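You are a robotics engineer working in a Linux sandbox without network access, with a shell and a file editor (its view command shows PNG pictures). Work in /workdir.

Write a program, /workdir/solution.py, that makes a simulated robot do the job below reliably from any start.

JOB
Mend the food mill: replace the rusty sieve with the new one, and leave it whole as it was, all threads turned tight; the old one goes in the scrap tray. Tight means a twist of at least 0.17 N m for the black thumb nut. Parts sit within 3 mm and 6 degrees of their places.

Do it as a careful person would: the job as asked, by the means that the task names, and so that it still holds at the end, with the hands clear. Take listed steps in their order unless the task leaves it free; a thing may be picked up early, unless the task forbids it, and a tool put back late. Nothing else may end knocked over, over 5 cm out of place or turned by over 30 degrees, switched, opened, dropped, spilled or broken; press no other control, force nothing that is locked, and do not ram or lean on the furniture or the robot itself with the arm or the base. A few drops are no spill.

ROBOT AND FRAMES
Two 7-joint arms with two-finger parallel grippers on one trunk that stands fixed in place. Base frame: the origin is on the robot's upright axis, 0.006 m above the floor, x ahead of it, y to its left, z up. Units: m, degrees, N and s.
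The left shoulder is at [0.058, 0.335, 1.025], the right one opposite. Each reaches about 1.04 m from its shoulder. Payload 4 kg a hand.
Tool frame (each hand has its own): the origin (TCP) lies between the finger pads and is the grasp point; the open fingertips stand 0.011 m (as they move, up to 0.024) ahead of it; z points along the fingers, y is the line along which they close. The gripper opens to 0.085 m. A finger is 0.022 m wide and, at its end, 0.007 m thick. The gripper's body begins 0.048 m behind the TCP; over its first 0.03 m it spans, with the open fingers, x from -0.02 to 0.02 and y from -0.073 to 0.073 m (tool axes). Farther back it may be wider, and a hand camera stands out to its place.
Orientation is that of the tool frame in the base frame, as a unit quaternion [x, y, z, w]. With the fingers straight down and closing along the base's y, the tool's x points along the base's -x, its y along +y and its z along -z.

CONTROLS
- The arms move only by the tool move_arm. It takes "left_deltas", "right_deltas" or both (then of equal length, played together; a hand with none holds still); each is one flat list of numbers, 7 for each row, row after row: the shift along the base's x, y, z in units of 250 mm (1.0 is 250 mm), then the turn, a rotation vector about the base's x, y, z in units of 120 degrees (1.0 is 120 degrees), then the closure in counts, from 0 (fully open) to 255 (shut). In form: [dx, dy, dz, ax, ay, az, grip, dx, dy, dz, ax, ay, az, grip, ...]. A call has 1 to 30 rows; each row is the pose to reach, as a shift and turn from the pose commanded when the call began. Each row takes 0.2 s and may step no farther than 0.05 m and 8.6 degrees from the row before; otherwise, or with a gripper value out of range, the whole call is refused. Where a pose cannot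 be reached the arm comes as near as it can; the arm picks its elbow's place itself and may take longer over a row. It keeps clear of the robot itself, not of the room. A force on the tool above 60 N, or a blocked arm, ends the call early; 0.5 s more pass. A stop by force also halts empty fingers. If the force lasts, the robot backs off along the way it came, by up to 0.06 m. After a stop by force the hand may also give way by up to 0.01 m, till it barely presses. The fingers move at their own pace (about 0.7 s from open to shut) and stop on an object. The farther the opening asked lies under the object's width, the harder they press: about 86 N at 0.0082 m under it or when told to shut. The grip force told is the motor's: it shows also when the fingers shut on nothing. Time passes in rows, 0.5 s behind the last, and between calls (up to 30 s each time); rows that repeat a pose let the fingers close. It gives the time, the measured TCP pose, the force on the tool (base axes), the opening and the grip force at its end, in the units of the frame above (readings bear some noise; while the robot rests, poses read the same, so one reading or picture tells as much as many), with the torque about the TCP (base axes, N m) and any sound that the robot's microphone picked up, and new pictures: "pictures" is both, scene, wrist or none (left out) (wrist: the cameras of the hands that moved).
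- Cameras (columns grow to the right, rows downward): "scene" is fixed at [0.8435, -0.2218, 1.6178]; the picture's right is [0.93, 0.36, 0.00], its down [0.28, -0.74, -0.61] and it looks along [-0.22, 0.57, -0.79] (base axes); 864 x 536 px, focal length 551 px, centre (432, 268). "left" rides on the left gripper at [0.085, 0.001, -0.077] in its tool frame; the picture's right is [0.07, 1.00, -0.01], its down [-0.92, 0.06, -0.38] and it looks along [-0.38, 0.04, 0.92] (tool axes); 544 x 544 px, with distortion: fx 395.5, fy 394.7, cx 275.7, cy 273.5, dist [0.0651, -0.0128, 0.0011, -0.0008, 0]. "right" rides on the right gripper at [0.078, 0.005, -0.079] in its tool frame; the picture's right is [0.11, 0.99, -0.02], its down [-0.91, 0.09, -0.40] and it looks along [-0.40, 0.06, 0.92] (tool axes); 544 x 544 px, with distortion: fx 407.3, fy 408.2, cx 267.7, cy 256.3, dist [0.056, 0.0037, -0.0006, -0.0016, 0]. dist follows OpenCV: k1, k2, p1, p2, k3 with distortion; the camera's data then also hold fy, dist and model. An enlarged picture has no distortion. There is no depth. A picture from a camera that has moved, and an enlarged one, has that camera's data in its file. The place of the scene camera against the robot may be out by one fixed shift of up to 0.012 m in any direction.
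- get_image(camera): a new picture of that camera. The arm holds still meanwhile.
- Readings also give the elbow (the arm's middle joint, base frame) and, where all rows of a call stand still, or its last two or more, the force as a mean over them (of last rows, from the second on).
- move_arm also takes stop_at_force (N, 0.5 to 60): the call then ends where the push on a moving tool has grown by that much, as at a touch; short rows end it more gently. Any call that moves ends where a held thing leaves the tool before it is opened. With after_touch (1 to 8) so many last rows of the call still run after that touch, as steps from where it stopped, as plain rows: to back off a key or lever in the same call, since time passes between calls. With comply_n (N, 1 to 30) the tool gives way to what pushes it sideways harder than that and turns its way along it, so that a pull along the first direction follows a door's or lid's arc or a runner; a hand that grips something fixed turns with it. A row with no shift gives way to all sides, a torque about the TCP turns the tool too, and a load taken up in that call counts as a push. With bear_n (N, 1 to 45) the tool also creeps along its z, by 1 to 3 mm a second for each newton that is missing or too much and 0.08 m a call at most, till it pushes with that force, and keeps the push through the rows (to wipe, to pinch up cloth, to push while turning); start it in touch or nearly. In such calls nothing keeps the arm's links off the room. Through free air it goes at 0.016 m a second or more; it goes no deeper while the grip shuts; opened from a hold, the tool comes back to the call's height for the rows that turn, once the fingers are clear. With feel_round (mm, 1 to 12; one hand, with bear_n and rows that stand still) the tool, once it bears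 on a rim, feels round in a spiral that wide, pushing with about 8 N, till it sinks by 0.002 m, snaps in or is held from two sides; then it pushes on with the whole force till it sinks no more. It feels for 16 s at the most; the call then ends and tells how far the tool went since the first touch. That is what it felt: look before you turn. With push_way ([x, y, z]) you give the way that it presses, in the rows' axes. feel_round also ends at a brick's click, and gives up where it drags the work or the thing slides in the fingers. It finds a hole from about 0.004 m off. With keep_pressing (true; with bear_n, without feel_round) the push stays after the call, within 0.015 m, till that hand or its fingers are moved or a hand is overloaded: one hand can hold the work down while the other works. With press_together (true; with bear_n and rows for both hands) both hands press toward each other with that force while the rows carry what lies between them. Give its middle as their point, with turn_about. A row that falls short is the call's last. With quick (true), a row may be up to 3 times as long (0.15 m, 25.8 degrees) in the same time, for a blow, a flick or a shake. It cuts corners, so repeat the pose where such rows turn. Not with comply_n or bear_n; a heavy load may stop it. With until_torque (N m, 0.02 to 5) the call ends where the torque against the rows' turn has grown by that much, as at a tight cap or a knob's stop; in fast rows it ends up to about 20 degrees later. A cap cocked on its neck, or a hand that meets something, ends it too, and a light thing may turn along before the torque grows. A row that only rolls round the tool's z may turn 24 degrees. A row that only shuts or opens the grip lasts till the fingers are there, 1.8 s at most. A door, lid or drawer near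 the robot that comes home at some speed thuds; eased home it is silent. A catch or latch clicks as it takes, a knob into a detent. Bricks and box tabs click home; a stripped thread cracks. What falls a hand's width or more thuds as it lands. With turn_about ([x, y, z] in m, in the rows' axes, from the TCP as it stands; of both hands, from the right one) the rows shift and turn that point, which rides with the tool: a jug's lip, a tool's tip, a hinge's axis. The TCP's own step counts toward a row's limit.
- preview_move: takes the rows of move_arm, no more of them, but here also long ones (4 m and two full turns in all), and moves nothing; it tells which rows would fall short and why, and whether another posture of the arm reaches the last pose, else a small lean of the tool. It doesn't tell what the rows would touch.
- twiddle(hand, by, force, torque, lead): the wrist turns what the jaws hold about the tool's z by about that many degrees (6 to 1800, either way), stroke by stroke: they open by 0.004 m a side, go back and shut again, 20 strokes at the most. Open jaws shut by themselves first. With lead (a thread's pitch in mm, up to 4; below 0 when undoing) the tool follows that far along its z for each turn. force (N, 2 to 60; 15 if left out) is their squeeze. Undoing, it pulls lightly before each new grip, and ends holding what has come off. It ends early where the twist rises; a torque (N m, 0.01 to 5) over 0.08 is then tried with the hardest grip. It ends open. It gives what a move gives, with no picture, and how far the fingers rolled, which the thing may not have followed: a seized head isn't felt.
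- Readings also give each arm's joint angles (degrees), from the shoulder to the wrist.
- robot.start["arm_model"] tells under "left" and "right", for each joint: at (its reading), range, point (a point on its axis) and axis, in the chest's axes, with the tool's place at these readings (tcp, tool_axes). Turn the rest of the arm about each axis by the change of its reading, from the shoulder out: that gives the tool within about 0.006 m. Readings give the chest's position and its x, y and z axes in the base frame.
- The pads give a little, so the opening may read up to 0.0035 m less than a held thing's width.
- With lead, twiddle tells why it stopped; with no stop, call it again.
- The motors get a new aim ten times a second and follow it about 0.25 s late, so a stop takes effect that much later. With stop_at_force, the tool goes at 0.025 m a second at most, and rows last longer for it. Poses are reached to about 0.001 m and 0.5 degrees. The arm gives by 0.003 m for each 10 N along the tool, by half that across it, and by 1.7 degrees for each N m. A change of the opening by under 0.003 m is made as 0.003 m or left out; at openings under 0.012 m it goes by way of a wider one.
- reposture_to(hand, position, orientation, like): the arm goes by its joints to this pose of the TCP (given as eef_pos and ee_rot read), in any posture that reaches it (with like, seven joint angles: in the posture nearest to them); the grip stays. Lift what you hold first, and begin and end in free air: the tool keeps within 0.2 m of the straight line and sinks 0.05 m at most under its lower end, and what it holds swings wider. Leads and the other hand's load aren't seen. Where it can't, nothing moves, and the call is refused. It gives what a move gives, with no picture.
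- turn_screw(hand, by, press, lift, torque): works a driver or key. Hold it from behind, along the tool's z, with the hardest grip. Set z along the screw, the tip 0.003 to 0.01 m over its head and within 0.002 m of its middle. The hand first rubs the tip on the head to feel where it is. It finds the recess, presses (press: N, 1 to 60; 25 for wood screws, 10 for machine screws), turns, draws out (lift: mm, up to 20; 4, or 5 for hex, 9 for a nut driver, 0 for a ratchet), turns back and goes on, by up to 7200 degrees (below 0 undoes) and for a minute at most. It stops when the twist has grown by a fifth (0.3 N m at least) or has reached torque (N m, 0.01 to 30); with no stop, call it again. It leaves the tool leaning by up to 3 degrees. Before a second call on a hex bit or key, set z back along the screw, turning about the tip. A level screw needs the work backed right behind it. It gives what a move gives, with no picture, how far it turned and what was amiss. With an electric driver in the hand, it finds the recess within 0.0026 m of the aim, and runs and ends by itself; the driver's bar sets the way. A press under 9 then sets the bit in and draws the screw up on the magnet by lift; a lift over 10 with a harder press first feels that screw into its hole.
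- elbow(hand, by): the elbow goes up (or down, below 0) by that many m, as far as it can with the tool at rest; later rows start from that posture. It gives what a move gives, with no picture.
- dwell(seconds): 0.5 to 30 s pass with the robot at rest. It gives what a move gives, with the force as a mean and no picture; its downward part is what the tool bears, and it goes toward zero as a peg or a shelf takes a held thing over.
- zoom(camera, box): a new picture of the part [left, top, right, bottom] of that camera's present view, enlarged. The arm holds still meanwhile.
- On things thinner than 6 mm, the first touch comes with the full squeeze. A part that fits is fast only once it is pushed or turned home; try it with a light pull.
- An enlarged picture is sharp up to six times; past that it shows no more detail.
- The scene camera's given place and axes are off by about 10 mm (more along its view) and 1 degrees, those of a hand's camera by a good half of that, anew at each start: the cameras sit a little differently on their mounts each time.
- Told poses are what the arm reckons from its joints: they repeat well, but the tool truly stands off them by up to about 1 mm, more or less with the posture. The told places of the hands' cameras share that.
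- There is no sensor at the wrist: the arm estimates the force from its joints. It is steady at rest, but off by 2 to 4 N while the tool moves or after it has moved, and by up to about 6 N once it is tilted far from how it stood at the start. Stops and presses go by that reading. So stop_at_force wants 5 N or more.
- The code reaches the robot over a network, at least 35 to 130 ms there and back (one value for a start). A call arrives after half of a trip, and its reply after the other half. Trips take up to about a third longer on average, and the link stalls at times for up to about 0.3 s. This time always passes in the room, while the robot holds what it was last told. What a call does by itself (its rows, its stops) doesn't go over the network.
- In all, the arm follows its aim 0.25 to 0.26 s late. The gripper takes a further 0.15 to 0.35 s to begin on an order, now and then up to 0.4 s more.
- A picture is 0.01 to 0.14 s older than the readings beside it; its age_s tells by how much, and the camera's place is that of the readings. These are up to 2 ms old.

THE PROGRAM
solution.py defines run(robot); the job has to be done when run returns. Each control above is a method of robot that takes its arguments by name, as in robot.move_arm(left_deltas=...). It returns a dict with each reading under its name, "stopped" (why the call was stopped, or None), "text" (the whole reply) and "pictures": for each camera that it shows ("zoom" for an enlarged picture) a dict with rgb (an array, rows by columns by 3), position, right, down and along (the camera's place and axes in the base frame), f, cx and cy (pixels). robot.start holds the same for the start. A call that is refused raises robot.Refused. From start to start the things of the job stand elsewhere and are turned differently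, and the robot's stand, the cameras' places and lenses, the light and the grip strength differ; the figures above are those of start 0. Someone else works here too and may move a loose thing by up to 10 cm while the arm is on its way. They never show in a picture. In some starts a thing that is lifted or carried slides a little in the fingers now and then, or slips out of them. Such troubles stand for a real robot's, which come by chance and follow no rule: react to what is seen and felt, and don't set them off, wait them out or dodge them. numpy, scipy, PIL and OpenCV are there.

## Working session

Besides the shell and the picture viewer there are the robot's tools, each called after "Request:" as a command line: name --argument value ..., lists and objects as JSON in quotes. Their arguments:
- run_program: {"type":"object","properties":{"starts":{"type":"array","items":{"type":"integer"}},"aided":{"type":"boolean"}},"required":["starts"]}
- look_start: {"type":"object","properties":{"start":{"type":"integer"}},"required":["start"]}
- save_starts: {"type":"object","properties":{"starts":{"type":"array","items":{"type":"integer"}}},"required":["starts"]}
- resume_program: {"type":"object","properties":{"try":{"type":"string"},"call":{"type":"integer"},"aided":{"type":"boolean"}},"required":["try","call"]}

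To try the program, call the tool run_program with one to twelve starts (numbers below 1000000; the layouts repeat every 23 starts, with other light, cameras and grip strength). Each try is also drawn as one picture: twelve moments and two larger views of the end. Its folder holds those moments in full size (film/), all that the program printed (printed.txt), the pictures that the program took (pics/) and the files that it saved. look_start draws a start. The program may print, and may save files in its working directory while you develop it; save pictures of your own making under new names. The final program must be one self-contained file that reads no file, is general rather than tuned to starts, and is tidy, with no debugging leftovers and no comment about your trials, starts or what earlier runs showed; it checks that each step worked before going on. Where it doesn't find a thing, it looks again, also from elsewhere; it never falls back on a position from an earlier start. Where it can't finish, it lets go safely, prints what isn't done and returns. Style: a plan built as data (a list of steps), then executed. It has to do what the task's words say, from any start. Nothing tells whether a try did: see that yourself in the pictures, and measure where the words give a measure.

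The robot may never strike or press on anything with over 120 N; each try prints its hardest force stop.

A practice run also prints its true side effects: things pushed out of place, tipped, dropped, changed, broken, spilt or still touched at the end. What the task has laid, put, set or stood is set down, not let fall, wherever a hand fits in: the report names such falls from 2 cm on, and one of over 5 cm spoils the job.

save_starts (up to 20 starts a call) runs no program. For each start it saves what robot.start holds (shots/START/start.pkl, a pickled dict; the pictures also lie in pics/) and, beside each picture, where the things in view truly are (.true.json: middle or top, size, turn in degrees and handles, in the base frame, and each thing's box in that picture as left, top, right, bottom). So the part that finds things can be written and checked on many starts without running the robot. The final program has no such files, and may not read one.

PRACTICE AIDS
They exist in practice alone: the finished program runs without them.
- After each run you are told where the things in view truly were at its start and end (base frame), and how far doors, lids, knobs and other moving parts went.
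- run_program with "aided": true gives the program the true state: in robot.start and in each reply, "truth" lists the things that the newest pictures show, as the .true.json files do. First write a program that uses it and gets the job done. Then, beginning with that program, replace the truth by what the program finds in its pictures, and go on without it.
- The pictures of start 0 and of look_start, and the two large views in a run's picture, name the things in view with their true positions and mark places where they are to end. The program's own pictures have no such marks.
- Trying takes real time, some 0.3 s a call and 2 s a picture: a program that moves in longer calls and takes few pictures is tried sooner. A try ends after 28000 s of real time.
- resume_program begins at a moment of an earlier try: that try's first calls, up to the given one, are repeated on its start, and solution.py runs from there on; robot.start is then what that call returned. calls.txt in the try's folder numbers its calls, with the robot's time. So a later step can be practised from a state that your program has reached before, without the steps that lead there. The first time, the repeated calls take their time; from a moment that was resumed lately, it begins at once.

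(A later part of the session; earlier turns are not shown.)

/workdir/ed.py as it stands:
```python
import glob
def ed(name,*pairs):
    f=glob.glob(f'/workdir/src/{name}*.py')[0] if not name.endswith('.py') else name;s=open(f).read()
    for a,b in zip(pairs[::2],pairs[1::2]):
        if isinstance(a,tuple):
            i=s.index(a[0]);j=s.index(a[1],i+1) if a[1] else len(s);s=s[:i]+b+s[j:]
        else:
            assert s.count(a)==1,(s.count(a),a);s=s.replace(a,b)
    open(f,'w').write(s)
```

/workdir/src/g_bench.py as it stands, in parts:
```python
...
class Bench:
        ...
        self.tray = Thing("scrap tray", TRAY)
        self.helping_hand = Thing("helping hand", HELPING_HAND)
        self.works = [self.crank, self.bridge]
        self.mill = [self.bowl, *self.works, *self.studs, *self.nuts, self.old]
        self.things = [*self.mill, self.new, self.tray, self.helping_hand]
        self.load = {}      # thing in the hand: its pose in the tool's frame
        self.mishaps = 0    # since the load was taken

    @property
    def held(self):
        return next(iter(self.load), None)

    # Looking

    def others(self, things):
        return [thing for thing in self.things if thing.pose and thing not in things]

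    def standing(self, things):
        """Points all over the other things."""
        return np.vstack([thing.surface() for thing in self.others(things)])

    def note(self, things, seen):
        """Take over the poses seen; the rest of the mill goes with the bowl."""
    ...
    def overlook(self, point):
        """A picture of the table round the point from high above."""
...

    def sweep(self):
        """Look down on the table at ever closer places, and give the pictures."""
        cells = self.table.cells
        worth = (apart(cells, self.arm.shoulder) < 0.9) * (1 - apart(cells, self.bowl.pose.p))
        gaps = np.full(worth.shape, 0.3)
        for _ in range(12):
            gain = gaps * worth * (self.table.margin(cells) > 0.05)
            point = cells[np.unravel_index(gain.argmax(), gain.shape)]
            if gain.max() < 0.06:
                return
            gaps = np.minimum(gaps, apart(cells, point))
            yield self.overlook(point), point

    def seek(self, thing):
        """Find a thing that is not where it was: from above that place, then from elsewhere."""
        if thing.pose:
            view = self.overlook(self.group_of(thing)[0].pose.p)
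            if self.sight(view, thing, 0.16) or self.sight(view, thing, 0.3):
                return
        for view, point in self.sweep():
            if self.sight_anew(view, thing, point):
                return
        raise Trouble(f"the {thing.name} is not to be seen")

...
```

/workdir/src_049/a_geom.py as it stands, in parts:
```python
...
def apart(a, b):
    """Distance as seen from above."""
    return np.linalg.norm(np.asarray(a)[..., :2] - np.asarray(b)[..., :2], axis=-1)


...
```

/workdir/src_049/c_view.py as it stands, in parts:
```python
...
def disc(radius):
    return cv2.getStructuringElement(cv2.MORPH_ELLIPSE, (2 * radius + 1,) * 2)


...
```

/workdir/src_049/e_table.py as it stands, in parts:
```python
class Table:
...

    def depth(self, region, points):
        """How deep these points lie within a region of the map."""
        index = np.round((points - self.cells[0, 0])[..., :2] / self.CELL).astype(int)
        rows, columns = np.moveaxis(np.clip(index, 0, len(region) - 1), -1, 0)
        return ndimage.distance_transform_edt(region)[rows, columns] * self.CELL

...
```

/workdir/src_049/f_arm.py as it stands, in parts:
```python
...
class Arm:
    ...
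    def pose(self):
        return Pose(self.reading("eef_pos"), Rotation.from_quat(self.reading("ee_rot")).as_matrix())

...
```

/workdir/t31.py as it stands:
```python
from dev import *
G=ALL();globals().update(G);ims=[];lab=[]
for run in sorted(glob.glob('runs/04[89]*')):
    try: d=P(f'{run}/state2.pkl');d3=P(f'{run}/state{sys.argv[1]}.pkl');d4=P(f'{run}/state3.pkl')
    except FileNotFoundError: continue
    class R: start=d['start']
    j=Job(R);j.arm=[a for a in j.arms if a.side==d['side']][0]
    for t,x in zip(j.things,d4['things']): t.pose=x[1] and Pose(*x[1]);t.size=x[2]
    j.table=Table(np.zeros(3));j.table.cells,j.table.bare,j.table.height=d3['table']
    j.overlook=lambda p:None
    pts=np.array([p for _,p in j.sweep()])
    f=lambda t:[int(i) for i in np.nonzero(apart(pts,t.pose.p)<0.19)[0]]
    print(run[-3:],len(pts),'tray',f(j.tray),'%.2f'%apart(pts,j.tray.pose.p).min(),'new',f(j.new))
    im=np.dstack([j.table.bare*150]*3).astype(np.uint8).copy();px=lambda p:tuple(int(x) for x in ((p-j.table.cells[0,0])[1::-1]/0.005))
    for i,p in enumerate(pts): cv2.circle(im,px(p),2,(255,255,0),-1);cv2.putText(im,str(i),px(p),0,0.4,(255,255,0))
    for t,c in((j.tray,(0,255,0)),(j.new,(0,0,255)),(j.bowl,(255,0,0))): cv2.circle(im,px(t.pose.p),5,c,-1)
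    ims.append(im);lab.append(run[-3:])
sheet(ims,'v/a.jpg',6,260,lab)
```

View /workdir/v/a.jpg

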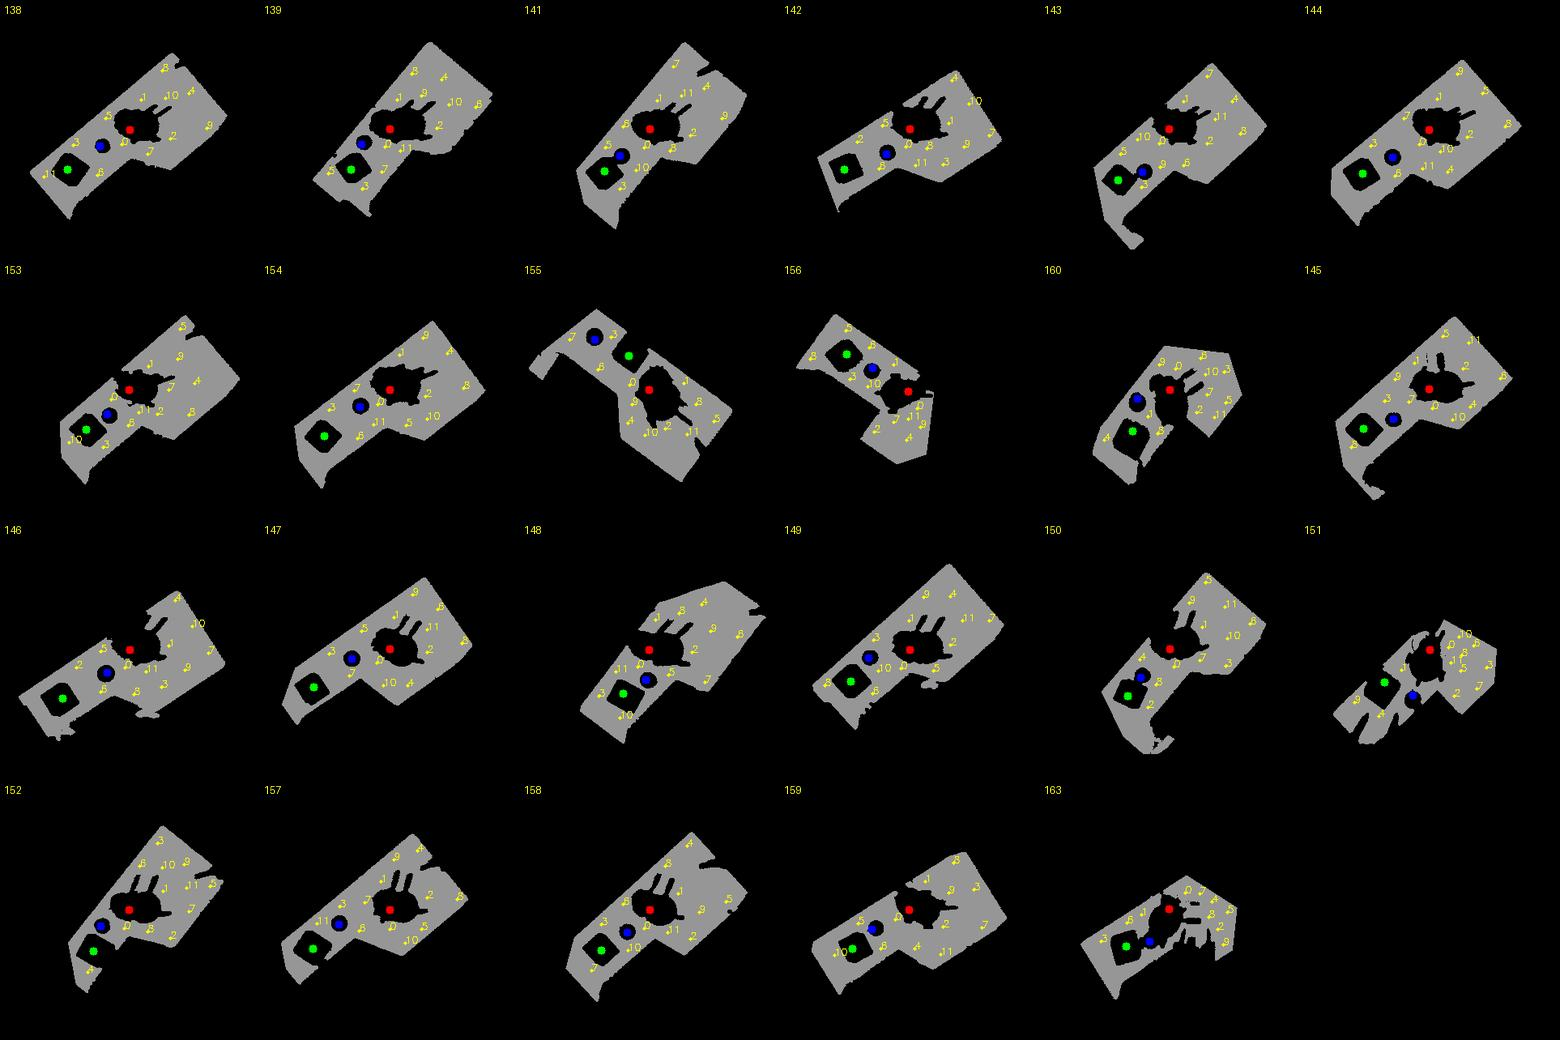

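```bash
cd /workdir && python3 - <<'E'
from ed import ed
ed('g_',('    def sweep(self):','    def seek('),'''    def sweep(self):
        """Give pictures of each part of the table in turn, first of those where things lie."""
        table, cells = self.table, self.table.cells
        from_arm, from_mill = apart(cells, self.arm.shoulder), apart(cells, self.bowl.pose.p)
        left = from_arm < 1.0
        for _ in range(9):
            gain = table.depth(table.occupied & (from_mill > 0.17), cells) * left
            if gain.max() < 0.052:
                gain = ndimage.uniform_filter((left & table.bare) * 1.0, 60) * table.bare
                gain *= (from_arm < 0.9) * (0.6 - from_mill)
            if gain.max() < 0.015:
                return
            point = cells[np.unravel_index(gain.argmax(), gain.shape)]
            left &= apart(cells, point) > 0.2
            yield self.overlook(point), point

''')
ed('e_','''    def depth(self, region, points):''','''    @property
    def occupied(self):
        """The gaps in the bare top, where things lie."""
        top = cv2.morphologyEx(self.bare.astype(np.uint8), cv2.MORPH_CLOSE, disc(30), borderValue=0)
        return (top > 0) & ~self.bare

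    def depth(self, region, points):''')
ed('t31.py',"pts,t.pose.p)<0.19","pts,t.pose.p)<0.12")
E
python3 t31.py 3 | tr '\n' ';'; cp v/a.jpg v/b.jpg; echo; python3 t31.py 2 | tr '\n' ';'
```

```text
138 8 tray [0] 0.01 new [2, 7];139 8 tray [0] 0.01 new [3];141 8 tray [0] 0.02 new [];142 8 tray [0] 0.01 new [];143 8 tray [0] 0.01 new [7];144 7 tray [0] 0.02 new [];153 8 tray [0, 7] 0.01 new [2];154 8 tray [0] 0.01 new [2, 7];155 8 tray [0] 0.01 new [1];156 6 tray [0] 0.00 new [];160 8 tray [0] 0.01 new [];145 8 tray [0] 0.01 new [];146 7 tray [0] 0.01 new [2];147 8 tray [0] 0.01 new [3];148 9 tray [0] 0.01 new [4];149 9 tray [0] 0.01 new [];150 8 tray [0] 0.01 new [];151 8 tray [0] 0.01 new [];152 9 tray [0] 0.01 new [];157 8 tray [0] 0.01 new [7];158 7 tray [0] 0.01 new [3];159 8 tray [0] 0.01 new [];163 7 tray [0] 0.01 new [];
138 8 tray [0] 0.01 new [];139 8 tray [0] 0.02 new [];141 8 tray [0] 0.01 new [];142 7 tray [0] 0.02 new [5];143 8 tray [0] 0.01 new [];144 9 tray [0] 0.01 new [];153 9 tray [0] 0.01 new [];154 9 tray [0] 0.01 new [4];155 7 tray [0] 0.02 new [1];156 5 tray [0] 0.02 new [2];160 7 tray [0] 0.05 new [];145 7 tray [0] 0.00 new [5];146 8 tray [0] 0.02 new [3, 7];147 9 tray [0] 0.01 new [3, 7];148 8 tray [0] 0.01 new [4];149 8 tray [0] 0.01 new [];150 6 tray [0] 0.03 new [0];151 7 tray [0] 0.05 new [];152 6 tray [0] 0.01 new [];157 8 tray [0] 0.01 new [];158 7 tray [0] 0.02 new [2];159 8 tray [0] 0.02 new [];163 6 tray [0] 0.00 new [];
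```

View /workdir/v/b.jpg

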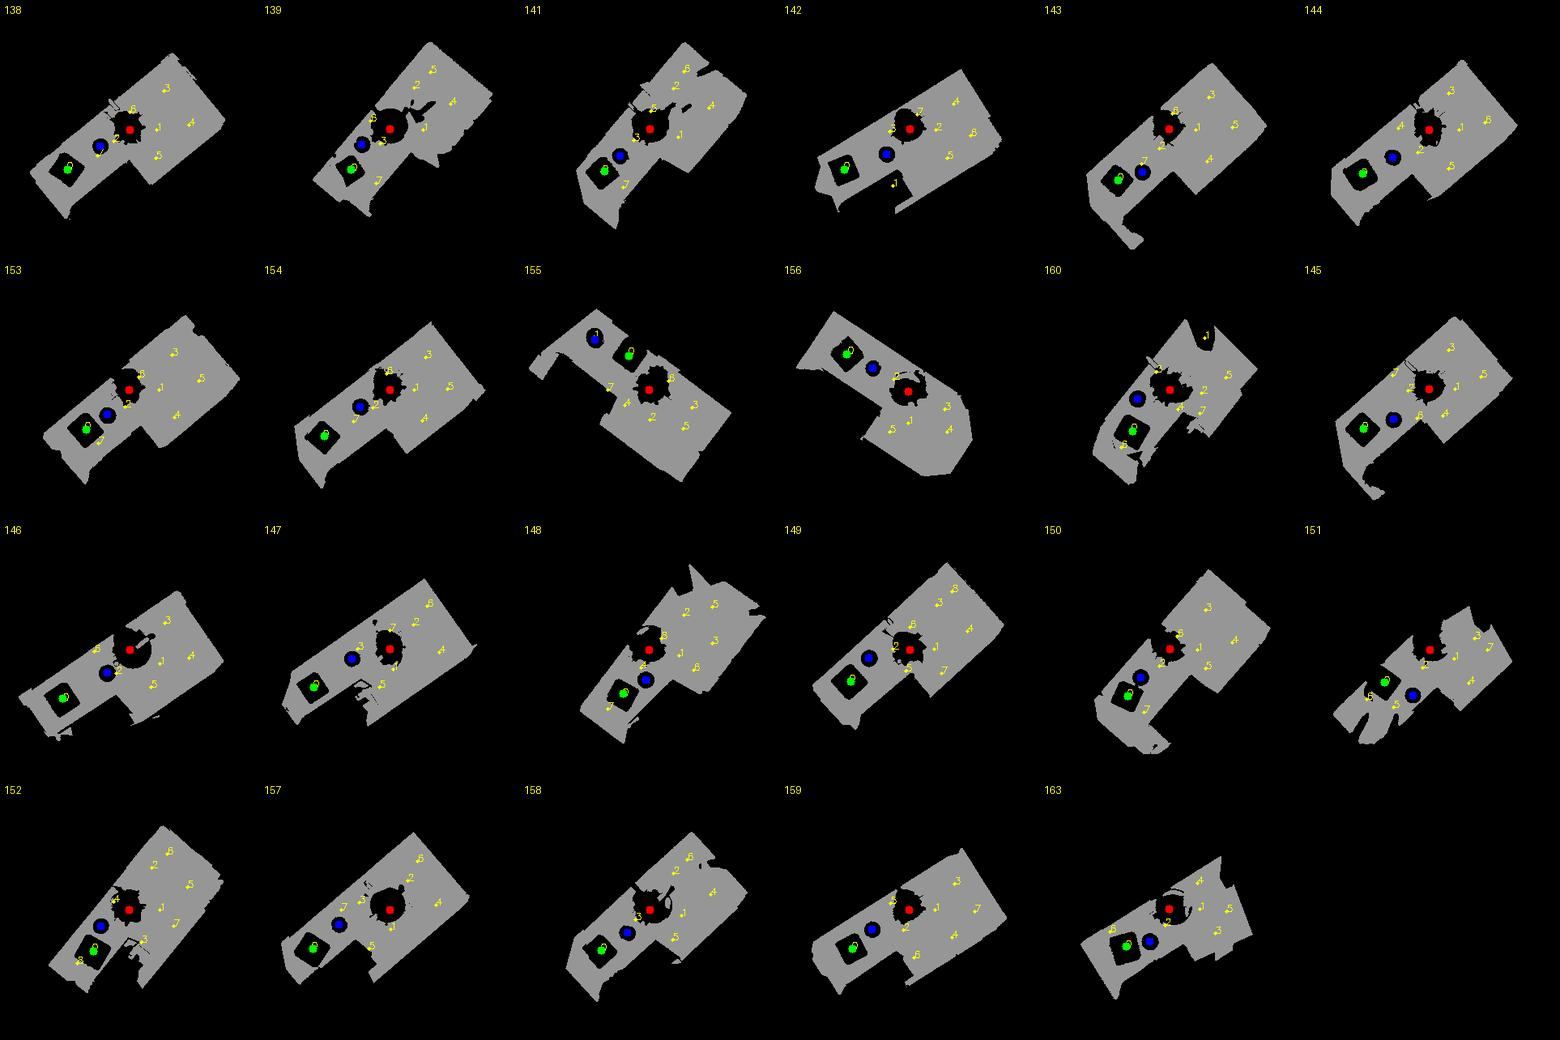

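```bash
cd /workdir && wc -l src/*.py && cat src/e_table.py src/g_bench.py
```

```text
  226 src/a_geom.py
  118 src/b_models.py
  193 src/c_view.py
  213 src/d_find.py
   56 src/e_table.py
  180 src/f_arm.py
  393 src/g_bench.py
  476 src/h_job.py
 1855 total
class Table:
    """A map of where the table's top has been seen to be bare."""

    CELL = 0.005

    def __init__(self, middle):
        offsets = steps_within(0.8, self.CELL)
        self.cells = middle + np.dstack([*np.meshgrid(offsets, offsets, indexing="ij"),
                                         np.zeros((len(offsets),) * 2)])
        self.height, self.bare = middle[2], np.zeros(self.cells.shape[:2], bool)

    def update(self, view, seeds=None):
        """Take as bare the smooth, light patches of the picture that lie on known table."""
        slope = np.linalg.norm(np.dstack(view.slopes), axis=2)
        sharp = cv2.morphologyEx(slope, cv2.MORPH_TOPHAT, np.ones((9, 9)))
        pixels, known = view.project(self.cells), self.bare if seeds is None else seeds
        light = np.exp(view.tones).mean(2) - 60
        usual = view.sample(light, pixels[known], 0)
        if not usual.any():
            return
        smooth = (sharp < 0.006 + 2.5 * view.grain) & (light > 0.35 * np.median(usual[usual > 0]))
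        cores, count = ndimage.label(cv2.erode((smooth & ~view.covered).astype(np.uint8), disc(4)))
        labels = view.sample(cv2.dilate(cores.astype(np.int16), disc(5)), pixels, -1)
        seen = labels >= 0
        votes = np.bincount(labels[known & (labels > 0)], minlength=count + 1)
        sizes = np.bincount(labels[seen], minlength=count + 1)
        table = votes > (np.maximum(0.4 * sizes, 20) if seeds is None else votes.max() - 1)
        self.bare[seen] = table[labels[seen]]

    @property
    def occupied(self):
        """The gaps in the bare top, where things lie."""
        top = cv2.morphologyEx(self.bare.astype(np.uint8), cv2.MORPH_CLOSE, disc(30), borderValue=0)
        return (top > 0) & ~self.bare

    def depth(self, region, points):
        """How deep these points lie within a region of the map."""
        index = np.round((points - self.cells[0, 0])[..., :2] / self.CELL).astype(int)
        rows, columns = np.moveaxis(np.clip(index, 0, len(region) - 1), -1, 0)
        return ndimage.distance_transform_edt(region)[rows, columns] * self.CELL

    def margin(self, points):
        """How far the table is bare round these points."""
        return self.depth(self.bare, points)

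    def inland(self, point):
        """How far from the table's edge the mill stands at this point."""
        top = np.vstack([self.cells[self.bare], point + ring(0.1, 0)])
        return -(ConvexHull(top[:, :2]).equations @ (*point[:2], 1)).max()

    def beyond(self, view):
        """The pixels that are far from any bare part of the table."""
        pixels = np.dstack(np.indices(view.rgb.shape[:2])[::-1])
        return self.depth(~self.bare, view.on_level(pixels, self.height)) > 0.05


# ------------------------------------------------------------------------ finding and handling

ROUGH_TABLE, ROUGH_SIZE = 0.72, 0.96      # only for aiming the first look
BACK_LEAN, EASY_LEAN, STEEPEST_IN_BOWL, STEEPEST = -25, 20, 28, 55
FIRM, HARDEST = 0.0055, WIDEST            # how far under a thing's width the jaws are sent


def lean_of(held):
    """The lean of the tool at which a thing with this pose in the tool's frame stands upright."""
    return np.degrees(np.arctan2(held.axis[0], -held.axis[2]))


def rise_over(points, standing, margin, floor=0.0):
    """How far the points have to rise to be above all that stands within margin of them."""
    tops = np.where(apart(points[:, None], standing) < margin, standing[:, 2], floor).max(1)
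    return (tops - points[:, 2]).max()


class Bench:
    """What is known of the things on the table, and the ways to find and handle them."""

    def __init__(self, robot):
        self.robot = robot
        self.arms = [Arm(robot, side) for side in ("left", "right")]
        self.arm = self.helper = self.table = None
        self.bowl, self.bridge, self.crank = (
            Thing("bowl", BOWL), Thing("bridge", BRIDGE), Thing("crank", CRANK))
        self.studs = [Thing("stud", STUD), Thing("stud", STUD)]
        self.nuts = [Thing("thumb nut", NUT), Thing("thumb nut", NUT)]
        self.old, self.new = Thing("rusty sieve", RUSTY_SIEVE), Thing("new sieve", SIEVE)
        self.tray = Thing("scrap tray", TRAY)
        self.helping_hand = Thing("helping hand", HELPING_HAND)
        self.works = [self.crank, self.bridge]
        self.mill = [self.bowl, *self.works, *self.studs, *self.nuts, self.old]
        self.things = [*self.mill, self.new, self.tray, self.helping_hand]
        self.load = {}      # thing in the hand: its pose in the tool's frame
        self.mishaps = 0    # since the load was taken

    @property
    def held(self):
        return next(iter(self.load), None)

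    # Looking

    def others(self, things):
        return [thing for thing in self.things if thing.pose and thing not in things]

    def standing(self, things):
        """Points all over the other things."""
        return np.vstack([thing.surface() for thing in self.others(things)])

    def note(self, things, seen):
        """Take over the poses seen; the rest of the mill goes with the bowl."""
        if self.bowl in things:
            change = seen[things.index(self.bowl)].pose * self.bowl.pose.inverse()
            for part in self.mill:
                part.pose = change * part.pose
        for thing, sighting in zip(things, seen):
            thing.pose, thing.size, thing.share = sighting.pose, sighting.size, sighting.share

    def group_of(self, thing):
        """The things by which this one is found."""
        if thing in self.mill:
            return [part for part in (self.bowl, self.bridge, *self.studs) if part in self.mill]
        return self.works if thing in self.works else [thing]

    def rests(self, thing):
        """The ways in which a thing may have come to lie about where it is."""
        ground = upright(at_height(centre_of(thing), self.table.height))
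        return [thing.at(ground * Pose(rest.p * thing.size, rest.R))
                for rest in (Pose(), *thing.kind.falls)]

    def sightings(self, view, thing, radius):
        """Look for a thing, with those by which it is found, in each way that it may stand."""
        group, wide = self.group_of(thing), radius > 0.05
        behind = self.others(self.mill if thing in self.mill and wide else group)
        if wide and group[0].kind is NUT:
            view.cover(behind)
            view.covered |= self.table.beyond(view)
        if thing is self.tray and (wide or not self.load):
            yield locate_tray(view, self.rests(thing)[0], radius + 0.1)
        elif group is self.works and wide:
            yield locate_works(view, self.crank, self.rests(self.bridge), radius, behind)
        elif len(group) > 1:
            loose = group is self.works and thing.astray
            play = freedom(0.0003, 0.001 * loose, 3 * loose, 5 if group is self.works else 0.3)
            yield locate(view, group, radius, 180 if wide else 8, 0, behind,
                         [play * (part is self.bridge) for part in group], loose)
        else:
            for fallen, guess in enumerate(self.rests(thing) + group if thing.astray else group):
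                yield locate(view, [guess], radius, guess.period / 2, 0, behind,
                             loose=fallen > 0 and thing.kind is not NUT)

    def sight(self, view, thing, radius=0.015):
        """Find the thing in the picture, within radius of where it was last."""
        best = None
        for seen in self.sightings(view, thing, radius):
            if seen and (not best or credit(seen) > credit(best) + 0.04):
                best = seen
        if best and thing is self.new and self.old in self.mill:
            best = best if apart(best[0].pose.p, self.bowl.pose.p) > 0.06 else None
        if best:
            self.note(self.group_of(thing), best)
        return bool(best)

    def overlook(self, point):
        """A picture of the table round the point from high above."""
        if not self.load:
            self.arm.grip(WIDEST)
        point = at_height(point, self.table.height)
        self.travel(self.arm.viewpoint(point, 0.44, over=20 if self.load else 0))
        view = self.look()
        if not self.load:
            self.table.update(view)
        return view

    def sweep(self):
        """Give pictures of each part of the table in turn, first of those where things lie."""
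        table, cells = self.table, self.table.cells
        from_arm, from_mill = apart(cells, self.arm.shoulder), apart(cells, self.bowl.pose.p)
        left = from_arm < 1.0
        for _ in range(9):
            gain = table.depth(table.occupied & (from_mill > 0.17), cells) * left
            if gain.max() < 0.052:
                gain = ndimage.uniform_filter((left & table.bare) * 1.0, 60) * table.bare
                gain *= (from_arm < 0.9) * (0.6 - from_mill)
            if gain.max() < 0.015:
                return
            point = cells[np.unravel_index(gain.argmax(), gain.shape)]
            left &= apart(cells, point) > 0.2
            yield self.overlook(point), point

    def seek(self, thing):
        """Find a thing that is not where it was: from above that place, then from elsewhere."""
        if thing.pose:
            view = self.overlook(self.group_of(thing)[0].pose.p)
            if self.sight(view, thing, 0.16) or self.sight(view, thing, 0.3):
                return
        for view, point in self.sweep():
            if self.sight_anew(view, thing, point):
                return
        raise Trouble(f"the {thing.name} is not to be seen")

    def sight_anew(self, view, thing, point):
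        group = self.group_of(thing)
        before = [part.at(part.pose) for part in group]
        self.note(group, [part.at(upright(point - UP * group[0].kind.foot * part.size))
                          for part in group])
        if self.sight(view, thing, 0.3):
            return True
        self.note(group, before)
        return False

    def inspect(self, thing, hover):
        """Go to the pose that hover() gives and find the thing from there. Returns the picture."""
        for _ in range(3):
            if thing.astray:
                opening = self.arm.asked
                self.seek(thing)
                self.arm.grip(opening)
            self.travel(hover())
            if self.arm.tangled and not self.load:
                self.untangle()
                self.travel(hover())
            view = self.look()
            thing.astray = not self.sight(view, thing)
            if not thing.astray:
                return view
        raise Trouble(f"the {thing.name} does not show clearly from near")

    def look(self):
        """A picture, from which the pose of what is held is taken anew."""
        view, tool = self.arm.view(), self.arm.pose
        if self.load:
            held = [thing.at(tool * pose) for thing, pose in self.load.items()]
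            self.note(list(self.load), locate_held(view, held, tool))
            self.load = {thing: tool.inverse() * thing.pose for thing in self.load}
            view.cover(self.load)
        return view

    # Moving

    def travel(self, goal):
        """Go to the pose over whatever stands between, no higher than is needed."""
        self.arm.raise_elbow()
        arm, start = self.arm, self.arm.aim
        carried = np.vstack([arm.hull,
                             *(thing.at(pose).surface() for thing, pose in self.load.items())])
        swerve = (wrap(goal.yaw - arm.outward(goal.p)) - wrap(start.yaw - arm.outward(start.p))
                  + wrap(arm.outward(goal.p) - arm.outward(start.p)))
        unswerved = goal.moved(vector=-UP * swerve)
        way = [between(start, unswerved, share).moved(vector=UP * swerve * share)
               for share in np.linspace(0, 1, 21)]
        standing, level = self.standing(self.load), -np.inf
        if apart(start.p, goal.p) > 0.01 or abs(swerve) > 20:
            level = max(pose.p[2] + rise_over(pose(carried), standing, 0.025, self.table.height)
                        for pose in way) + 0.012
        for pose in way:
            pose.p[2] = max(pose.p[2], level)
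        arm.move([way[0]], way[1:], [goal], pace=0.025 if self.load else 0.045)
        self.check_load()

    def untangle(self):
        """Roll the arm's joints back, high over the table where the wrist is nearly straight."""
        heading = self.arm.outward(self.bowl.pose.p)
        aloft = Pose(self.arm.shoulder + 0.62 * toward(heading), pointing(heading, 45))
        self.travel(aloft)
        self.arm.reposture(aloft)

    def check_load(self):
        """Keep track of what is held, and make sure that it is still between the fingers."""
        for thing, pose in self.load.items():
            thing.pose = self.arm.pose * pose
        if self.load and not self.pinches(self.held):
            name = self.held.name
            self.lose_load()
            raise Trouble(f"the {name} has slipped out of the fingers")

    def lose_load(self):
        """Take what was held to lie somewhere under the hand."""
        for thing, pose in self.load.items():
            last = self.arm.pose * pose
            place = at_height(last.p, self.table.height - thing.kind.foot * thing.size)
            thing.pose, thing.astray = upright(place, last.yaw), True
        self.load = {}

    def pinches(self, thing):
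        return self.arm.pinches(thing.kind.width * thing.size)

    def grasp(self, thing, lean, swerve=0.0, rise=0.0):
        """The tool's pose for holding a thing: the pads along its axis, and on a nut's flats."""
        heading, axis = self.arm.outward(thing.pose.p) + swerve, thing.pose.axis
        point, tipped = thing.middle, abs(axis[2]) < 0.99
        if tipped:
            heading += wrap(bearing(axis) - heading, 180)
        if thing.kind is NUT:
            heading += 0 if tipped else wrap(thing.pose.yaw - heading, NUT.period)
            depth = thing.size * (0.009 if tipped else 0.0065)
            point, axis = thing.outward(UP * 0.01) - UP * depth, UP
        R = pointing(heading, lean)
        pads = point + axis * (0.008 * abs(axis @ R[:, 2]) + 0.011 * abs(axis @ R[:, 0]))
        return Pose(pads + UP * rise - R[:, 2] * (fingertip(thing.kind.width) - 0.008), R)

    def lean_for(self, thing, wanted=EASY_LEAN):
        """The nearest lean with which the hand gets to the thing and a little above it."""
        for lean in leans_near(wanted):
            if self.arm.spare_reach(self.grasp(thing, lean, rise=0.03)) > 0:
                return lean
        raise Trouble(f"the {thing.name} is out of reach")

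    def best_grasp(self, things, lean):
        """A grasp in reach and clear of all else, with this lean against the thing or near it."""
        thing, hull, standing = things[0], self.arm.hull, self.standing(things)
        usual = self.grasp(thing, self.lean_for(thing, lean))
        if apart(thing.pose.p, self.bowl.pose.p) < 0.03 and thing.pose.tilt < 8:
            return usual

        def awkwardness(tool):
            swerve = wrap(tool.yaw - self.arm.outward(tool.p))
            return (abs(lean_of(tool.inverse() * thing.pose) - lean) + abs(swerve) / 8
                    + 100 * (abs(swerve) > 150))

        tools = [self.grasp(thing, other, swerve) for swerve in range(-144, 145, 36)
                 for other in range(BACK_LEAN, 1 + (STEEPEST if abs(swerve) < 45 else 25), 5)]
        for tool in sorted([usual, *tools], key=awkwardness):
            if (self.arm.spare_reach(tool.moved(UP * 0.03)) > 0
                    and rise_over(tool(hull), standing, 0.012) < -0.003):
                return tool
        return usual

    def open_round(self, thing):
        self.arm.grip(thing.kind.width * thing.size + 0.011)

    def squeeze(self, thing, by):
        self.arm.grip(thing.kind.width * thing.size - by)
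        if not self.pinches(thing):
            raise Trouble(f"the fingers have missed the {thing.name}")

    def reach_round(self, thing, tool):
        """Bring the open fingers straight down to both sides of the thing."""
        self.arm.move([tool.moved(UP * 0.024)])
        if self.arm.feel(tool) > 0.003:
            raise Trouble(f"something is in the way at the {thing.name}")

    def take(self, things, tool):
        self.reach_round(things[0], tool)
        self.squeeze(things[0], FIRM if things[0].kind is NUT else HARDEST)
        self.hold(things)

    def hold(self, things):
        """Take the things as the load; the others hang square on the axis of the first."""
        first = things[0].pose
        for thing in things[1:]:
            thing.pose = Pose(first.p, swing(thing.pose.axis, first.axis) @ thing.pose.R)
        self.load = {thing: self.arm.pose.inverse() * thing.pose for thing in things}
        self.mill = [part for part in self.mill if part not in things]
        self.mishaps = 0

    def lift(self, by):
        self.arm.move([self.arm.aim.moved(UP * by)], pace=0.012)
        self.check_load()

    def holding_at(self, place, swerve=0.0):
        """The tool's pose that stands what it holds upright at the place."""
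        held = self.load[self.held]
        R = pointing(self.arm.outward(place) + swerve, 0)
        R = swing(R @ held.axis, UP) @ R
        return Pose(place - R @ held.p, R)

    def lower(self, tool, slow=0.008):
        """Bring what is held down to rest, the last part of the way by feel."""
        self.arm.move([at_level(tool, self.arm.aim)], [tool.moved(UP * slow)], pace=0.02)
        short = self.arm.feel(tool)
        self.check_load()
        return short < 0.003

    def let_go(self):
        thing, self.load = self.held, {}
        self.open_round(thing)
        self.lift(0.03)

    def free_spot(self, tool_at):
        """The roomiest place for what is held; tool_at(place) is the pose that puts it there."""
        arm, table, standing = self.arm, self.table, self.standing(self.load)
        spots = table.cells[::2, ::2][table.bare[::2, ::2]]
        spots = np.array([spot for spot in spots[apart(spots, self.bowl.pose.p) < 0.5]
                          if arm.spare_reach(tool_at(spot + UP * 0.12)) > 0
                          and apart(spot, arm.shoulder) < self.held.kind.farthest]).reshape(-1, 3)
        outward = unit((spots - arm.shoulder) * (1, 1, 0))
        tall = cKDTree(standing[standing[:, 2] > table.height + 0.04, :2])
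        steep = lean_of(self.load[self.held]) > STEEPEST_IN_BOWL + 5
        room = [tall.query((spots - 0.13 * outward)[:, :2])[0] - 0.08] if steep else []
        for offset, radius in self.held.kind.room:
            centres = spots + offset * np.cross(UP, outward)
            room += [table.margin(centres) - radius,
                     cKDTree(standing[:, :2]).query(centres[:, :2])[0] - radius - 0.02]
        room = np.min(room, axis=0)
        if not np.any(room > -0.02):
            raise Trouble("there is no room on the table")
        merit = np.minimum(room, 0.03) - 0.1 * apart(spots, arm.aim.p) - (room < -0.02)
        return spots[merit.argmax()]

    def park(self):
        """Stand what is held on a bare part of the table, as nearly upright as the hand can."""
        thing, lean = self.held, lean_of(self.load[self.held])
        askew = not BACK_LEAN <= lean <= STEEPEST and thing.kind is NUT
        hull = self.arm.hull

        def tool_at(spot):
            if askew:
                return self.grasp(thing.at(upright(spot)), np.clip(lean, BACK_LEAN, STEEPEST))
            tool = self.holding_at(spot - UP * thing.kind.foot * thing.size)
            return tool.moved(UP * max(0, spot[2] - tool(hull)[:, 2].min()))

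        spot = self.free_spot(tool_at)
        self.travel(tool_at(spot + UP * 0.018))
        self.look()
        if not self.lower(tool_at(spot)):
            self.table.bare &= apart(self.table.cells, spot) > 0.01
            raise Trouble(f"the {thing.name} does not come down to the table")
        self.let_go()
        thing.astray = askew

    def find_near(self, things, lean):
        """Find things from just above them, with the fingers ready."""
        thing = things[0]
        rise = UP * (0.03 if thing.kind is NUT else 0.06)
        self.open_round(thing)
        view = self.inspect(thing, lambda: self.best_grasp(things, lean).moved(rise))
        if thing in self.mill:
            seen = locate(view, [thing], 0.004, thing.period / 2, behind=self.others([thing]))
            if not seen:
                raise Trouble(f"the {thing.name} is not in its place in the mill")
            self.note([thing], seen)

    def fetch(self, things, lean, steepest):
        """Get things into the hand; held badly, they are put by and taken anew."""
        thing = things[0]
        for _ in range(5):
            if not self.load:
                self.find_near(things, lean)
                if thing.pose.tilt > 60 and thing.kind is not NUT:
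                    break
                tool = self.best_grasp(things, lean)
                if np.linalg.norm(turn_between(self.arm.aim.R, tool.R)) > 20:
                    self.travel(tool.moved(UP * 0.03))
                self.take(things, tool)
            if -10 <= lean_of(self.load[thing]) <= steepest and self.mishaps < 2:
                return
            self.park()
        raise Trouble(f"the {thing.name} cannot be taken upright")
```

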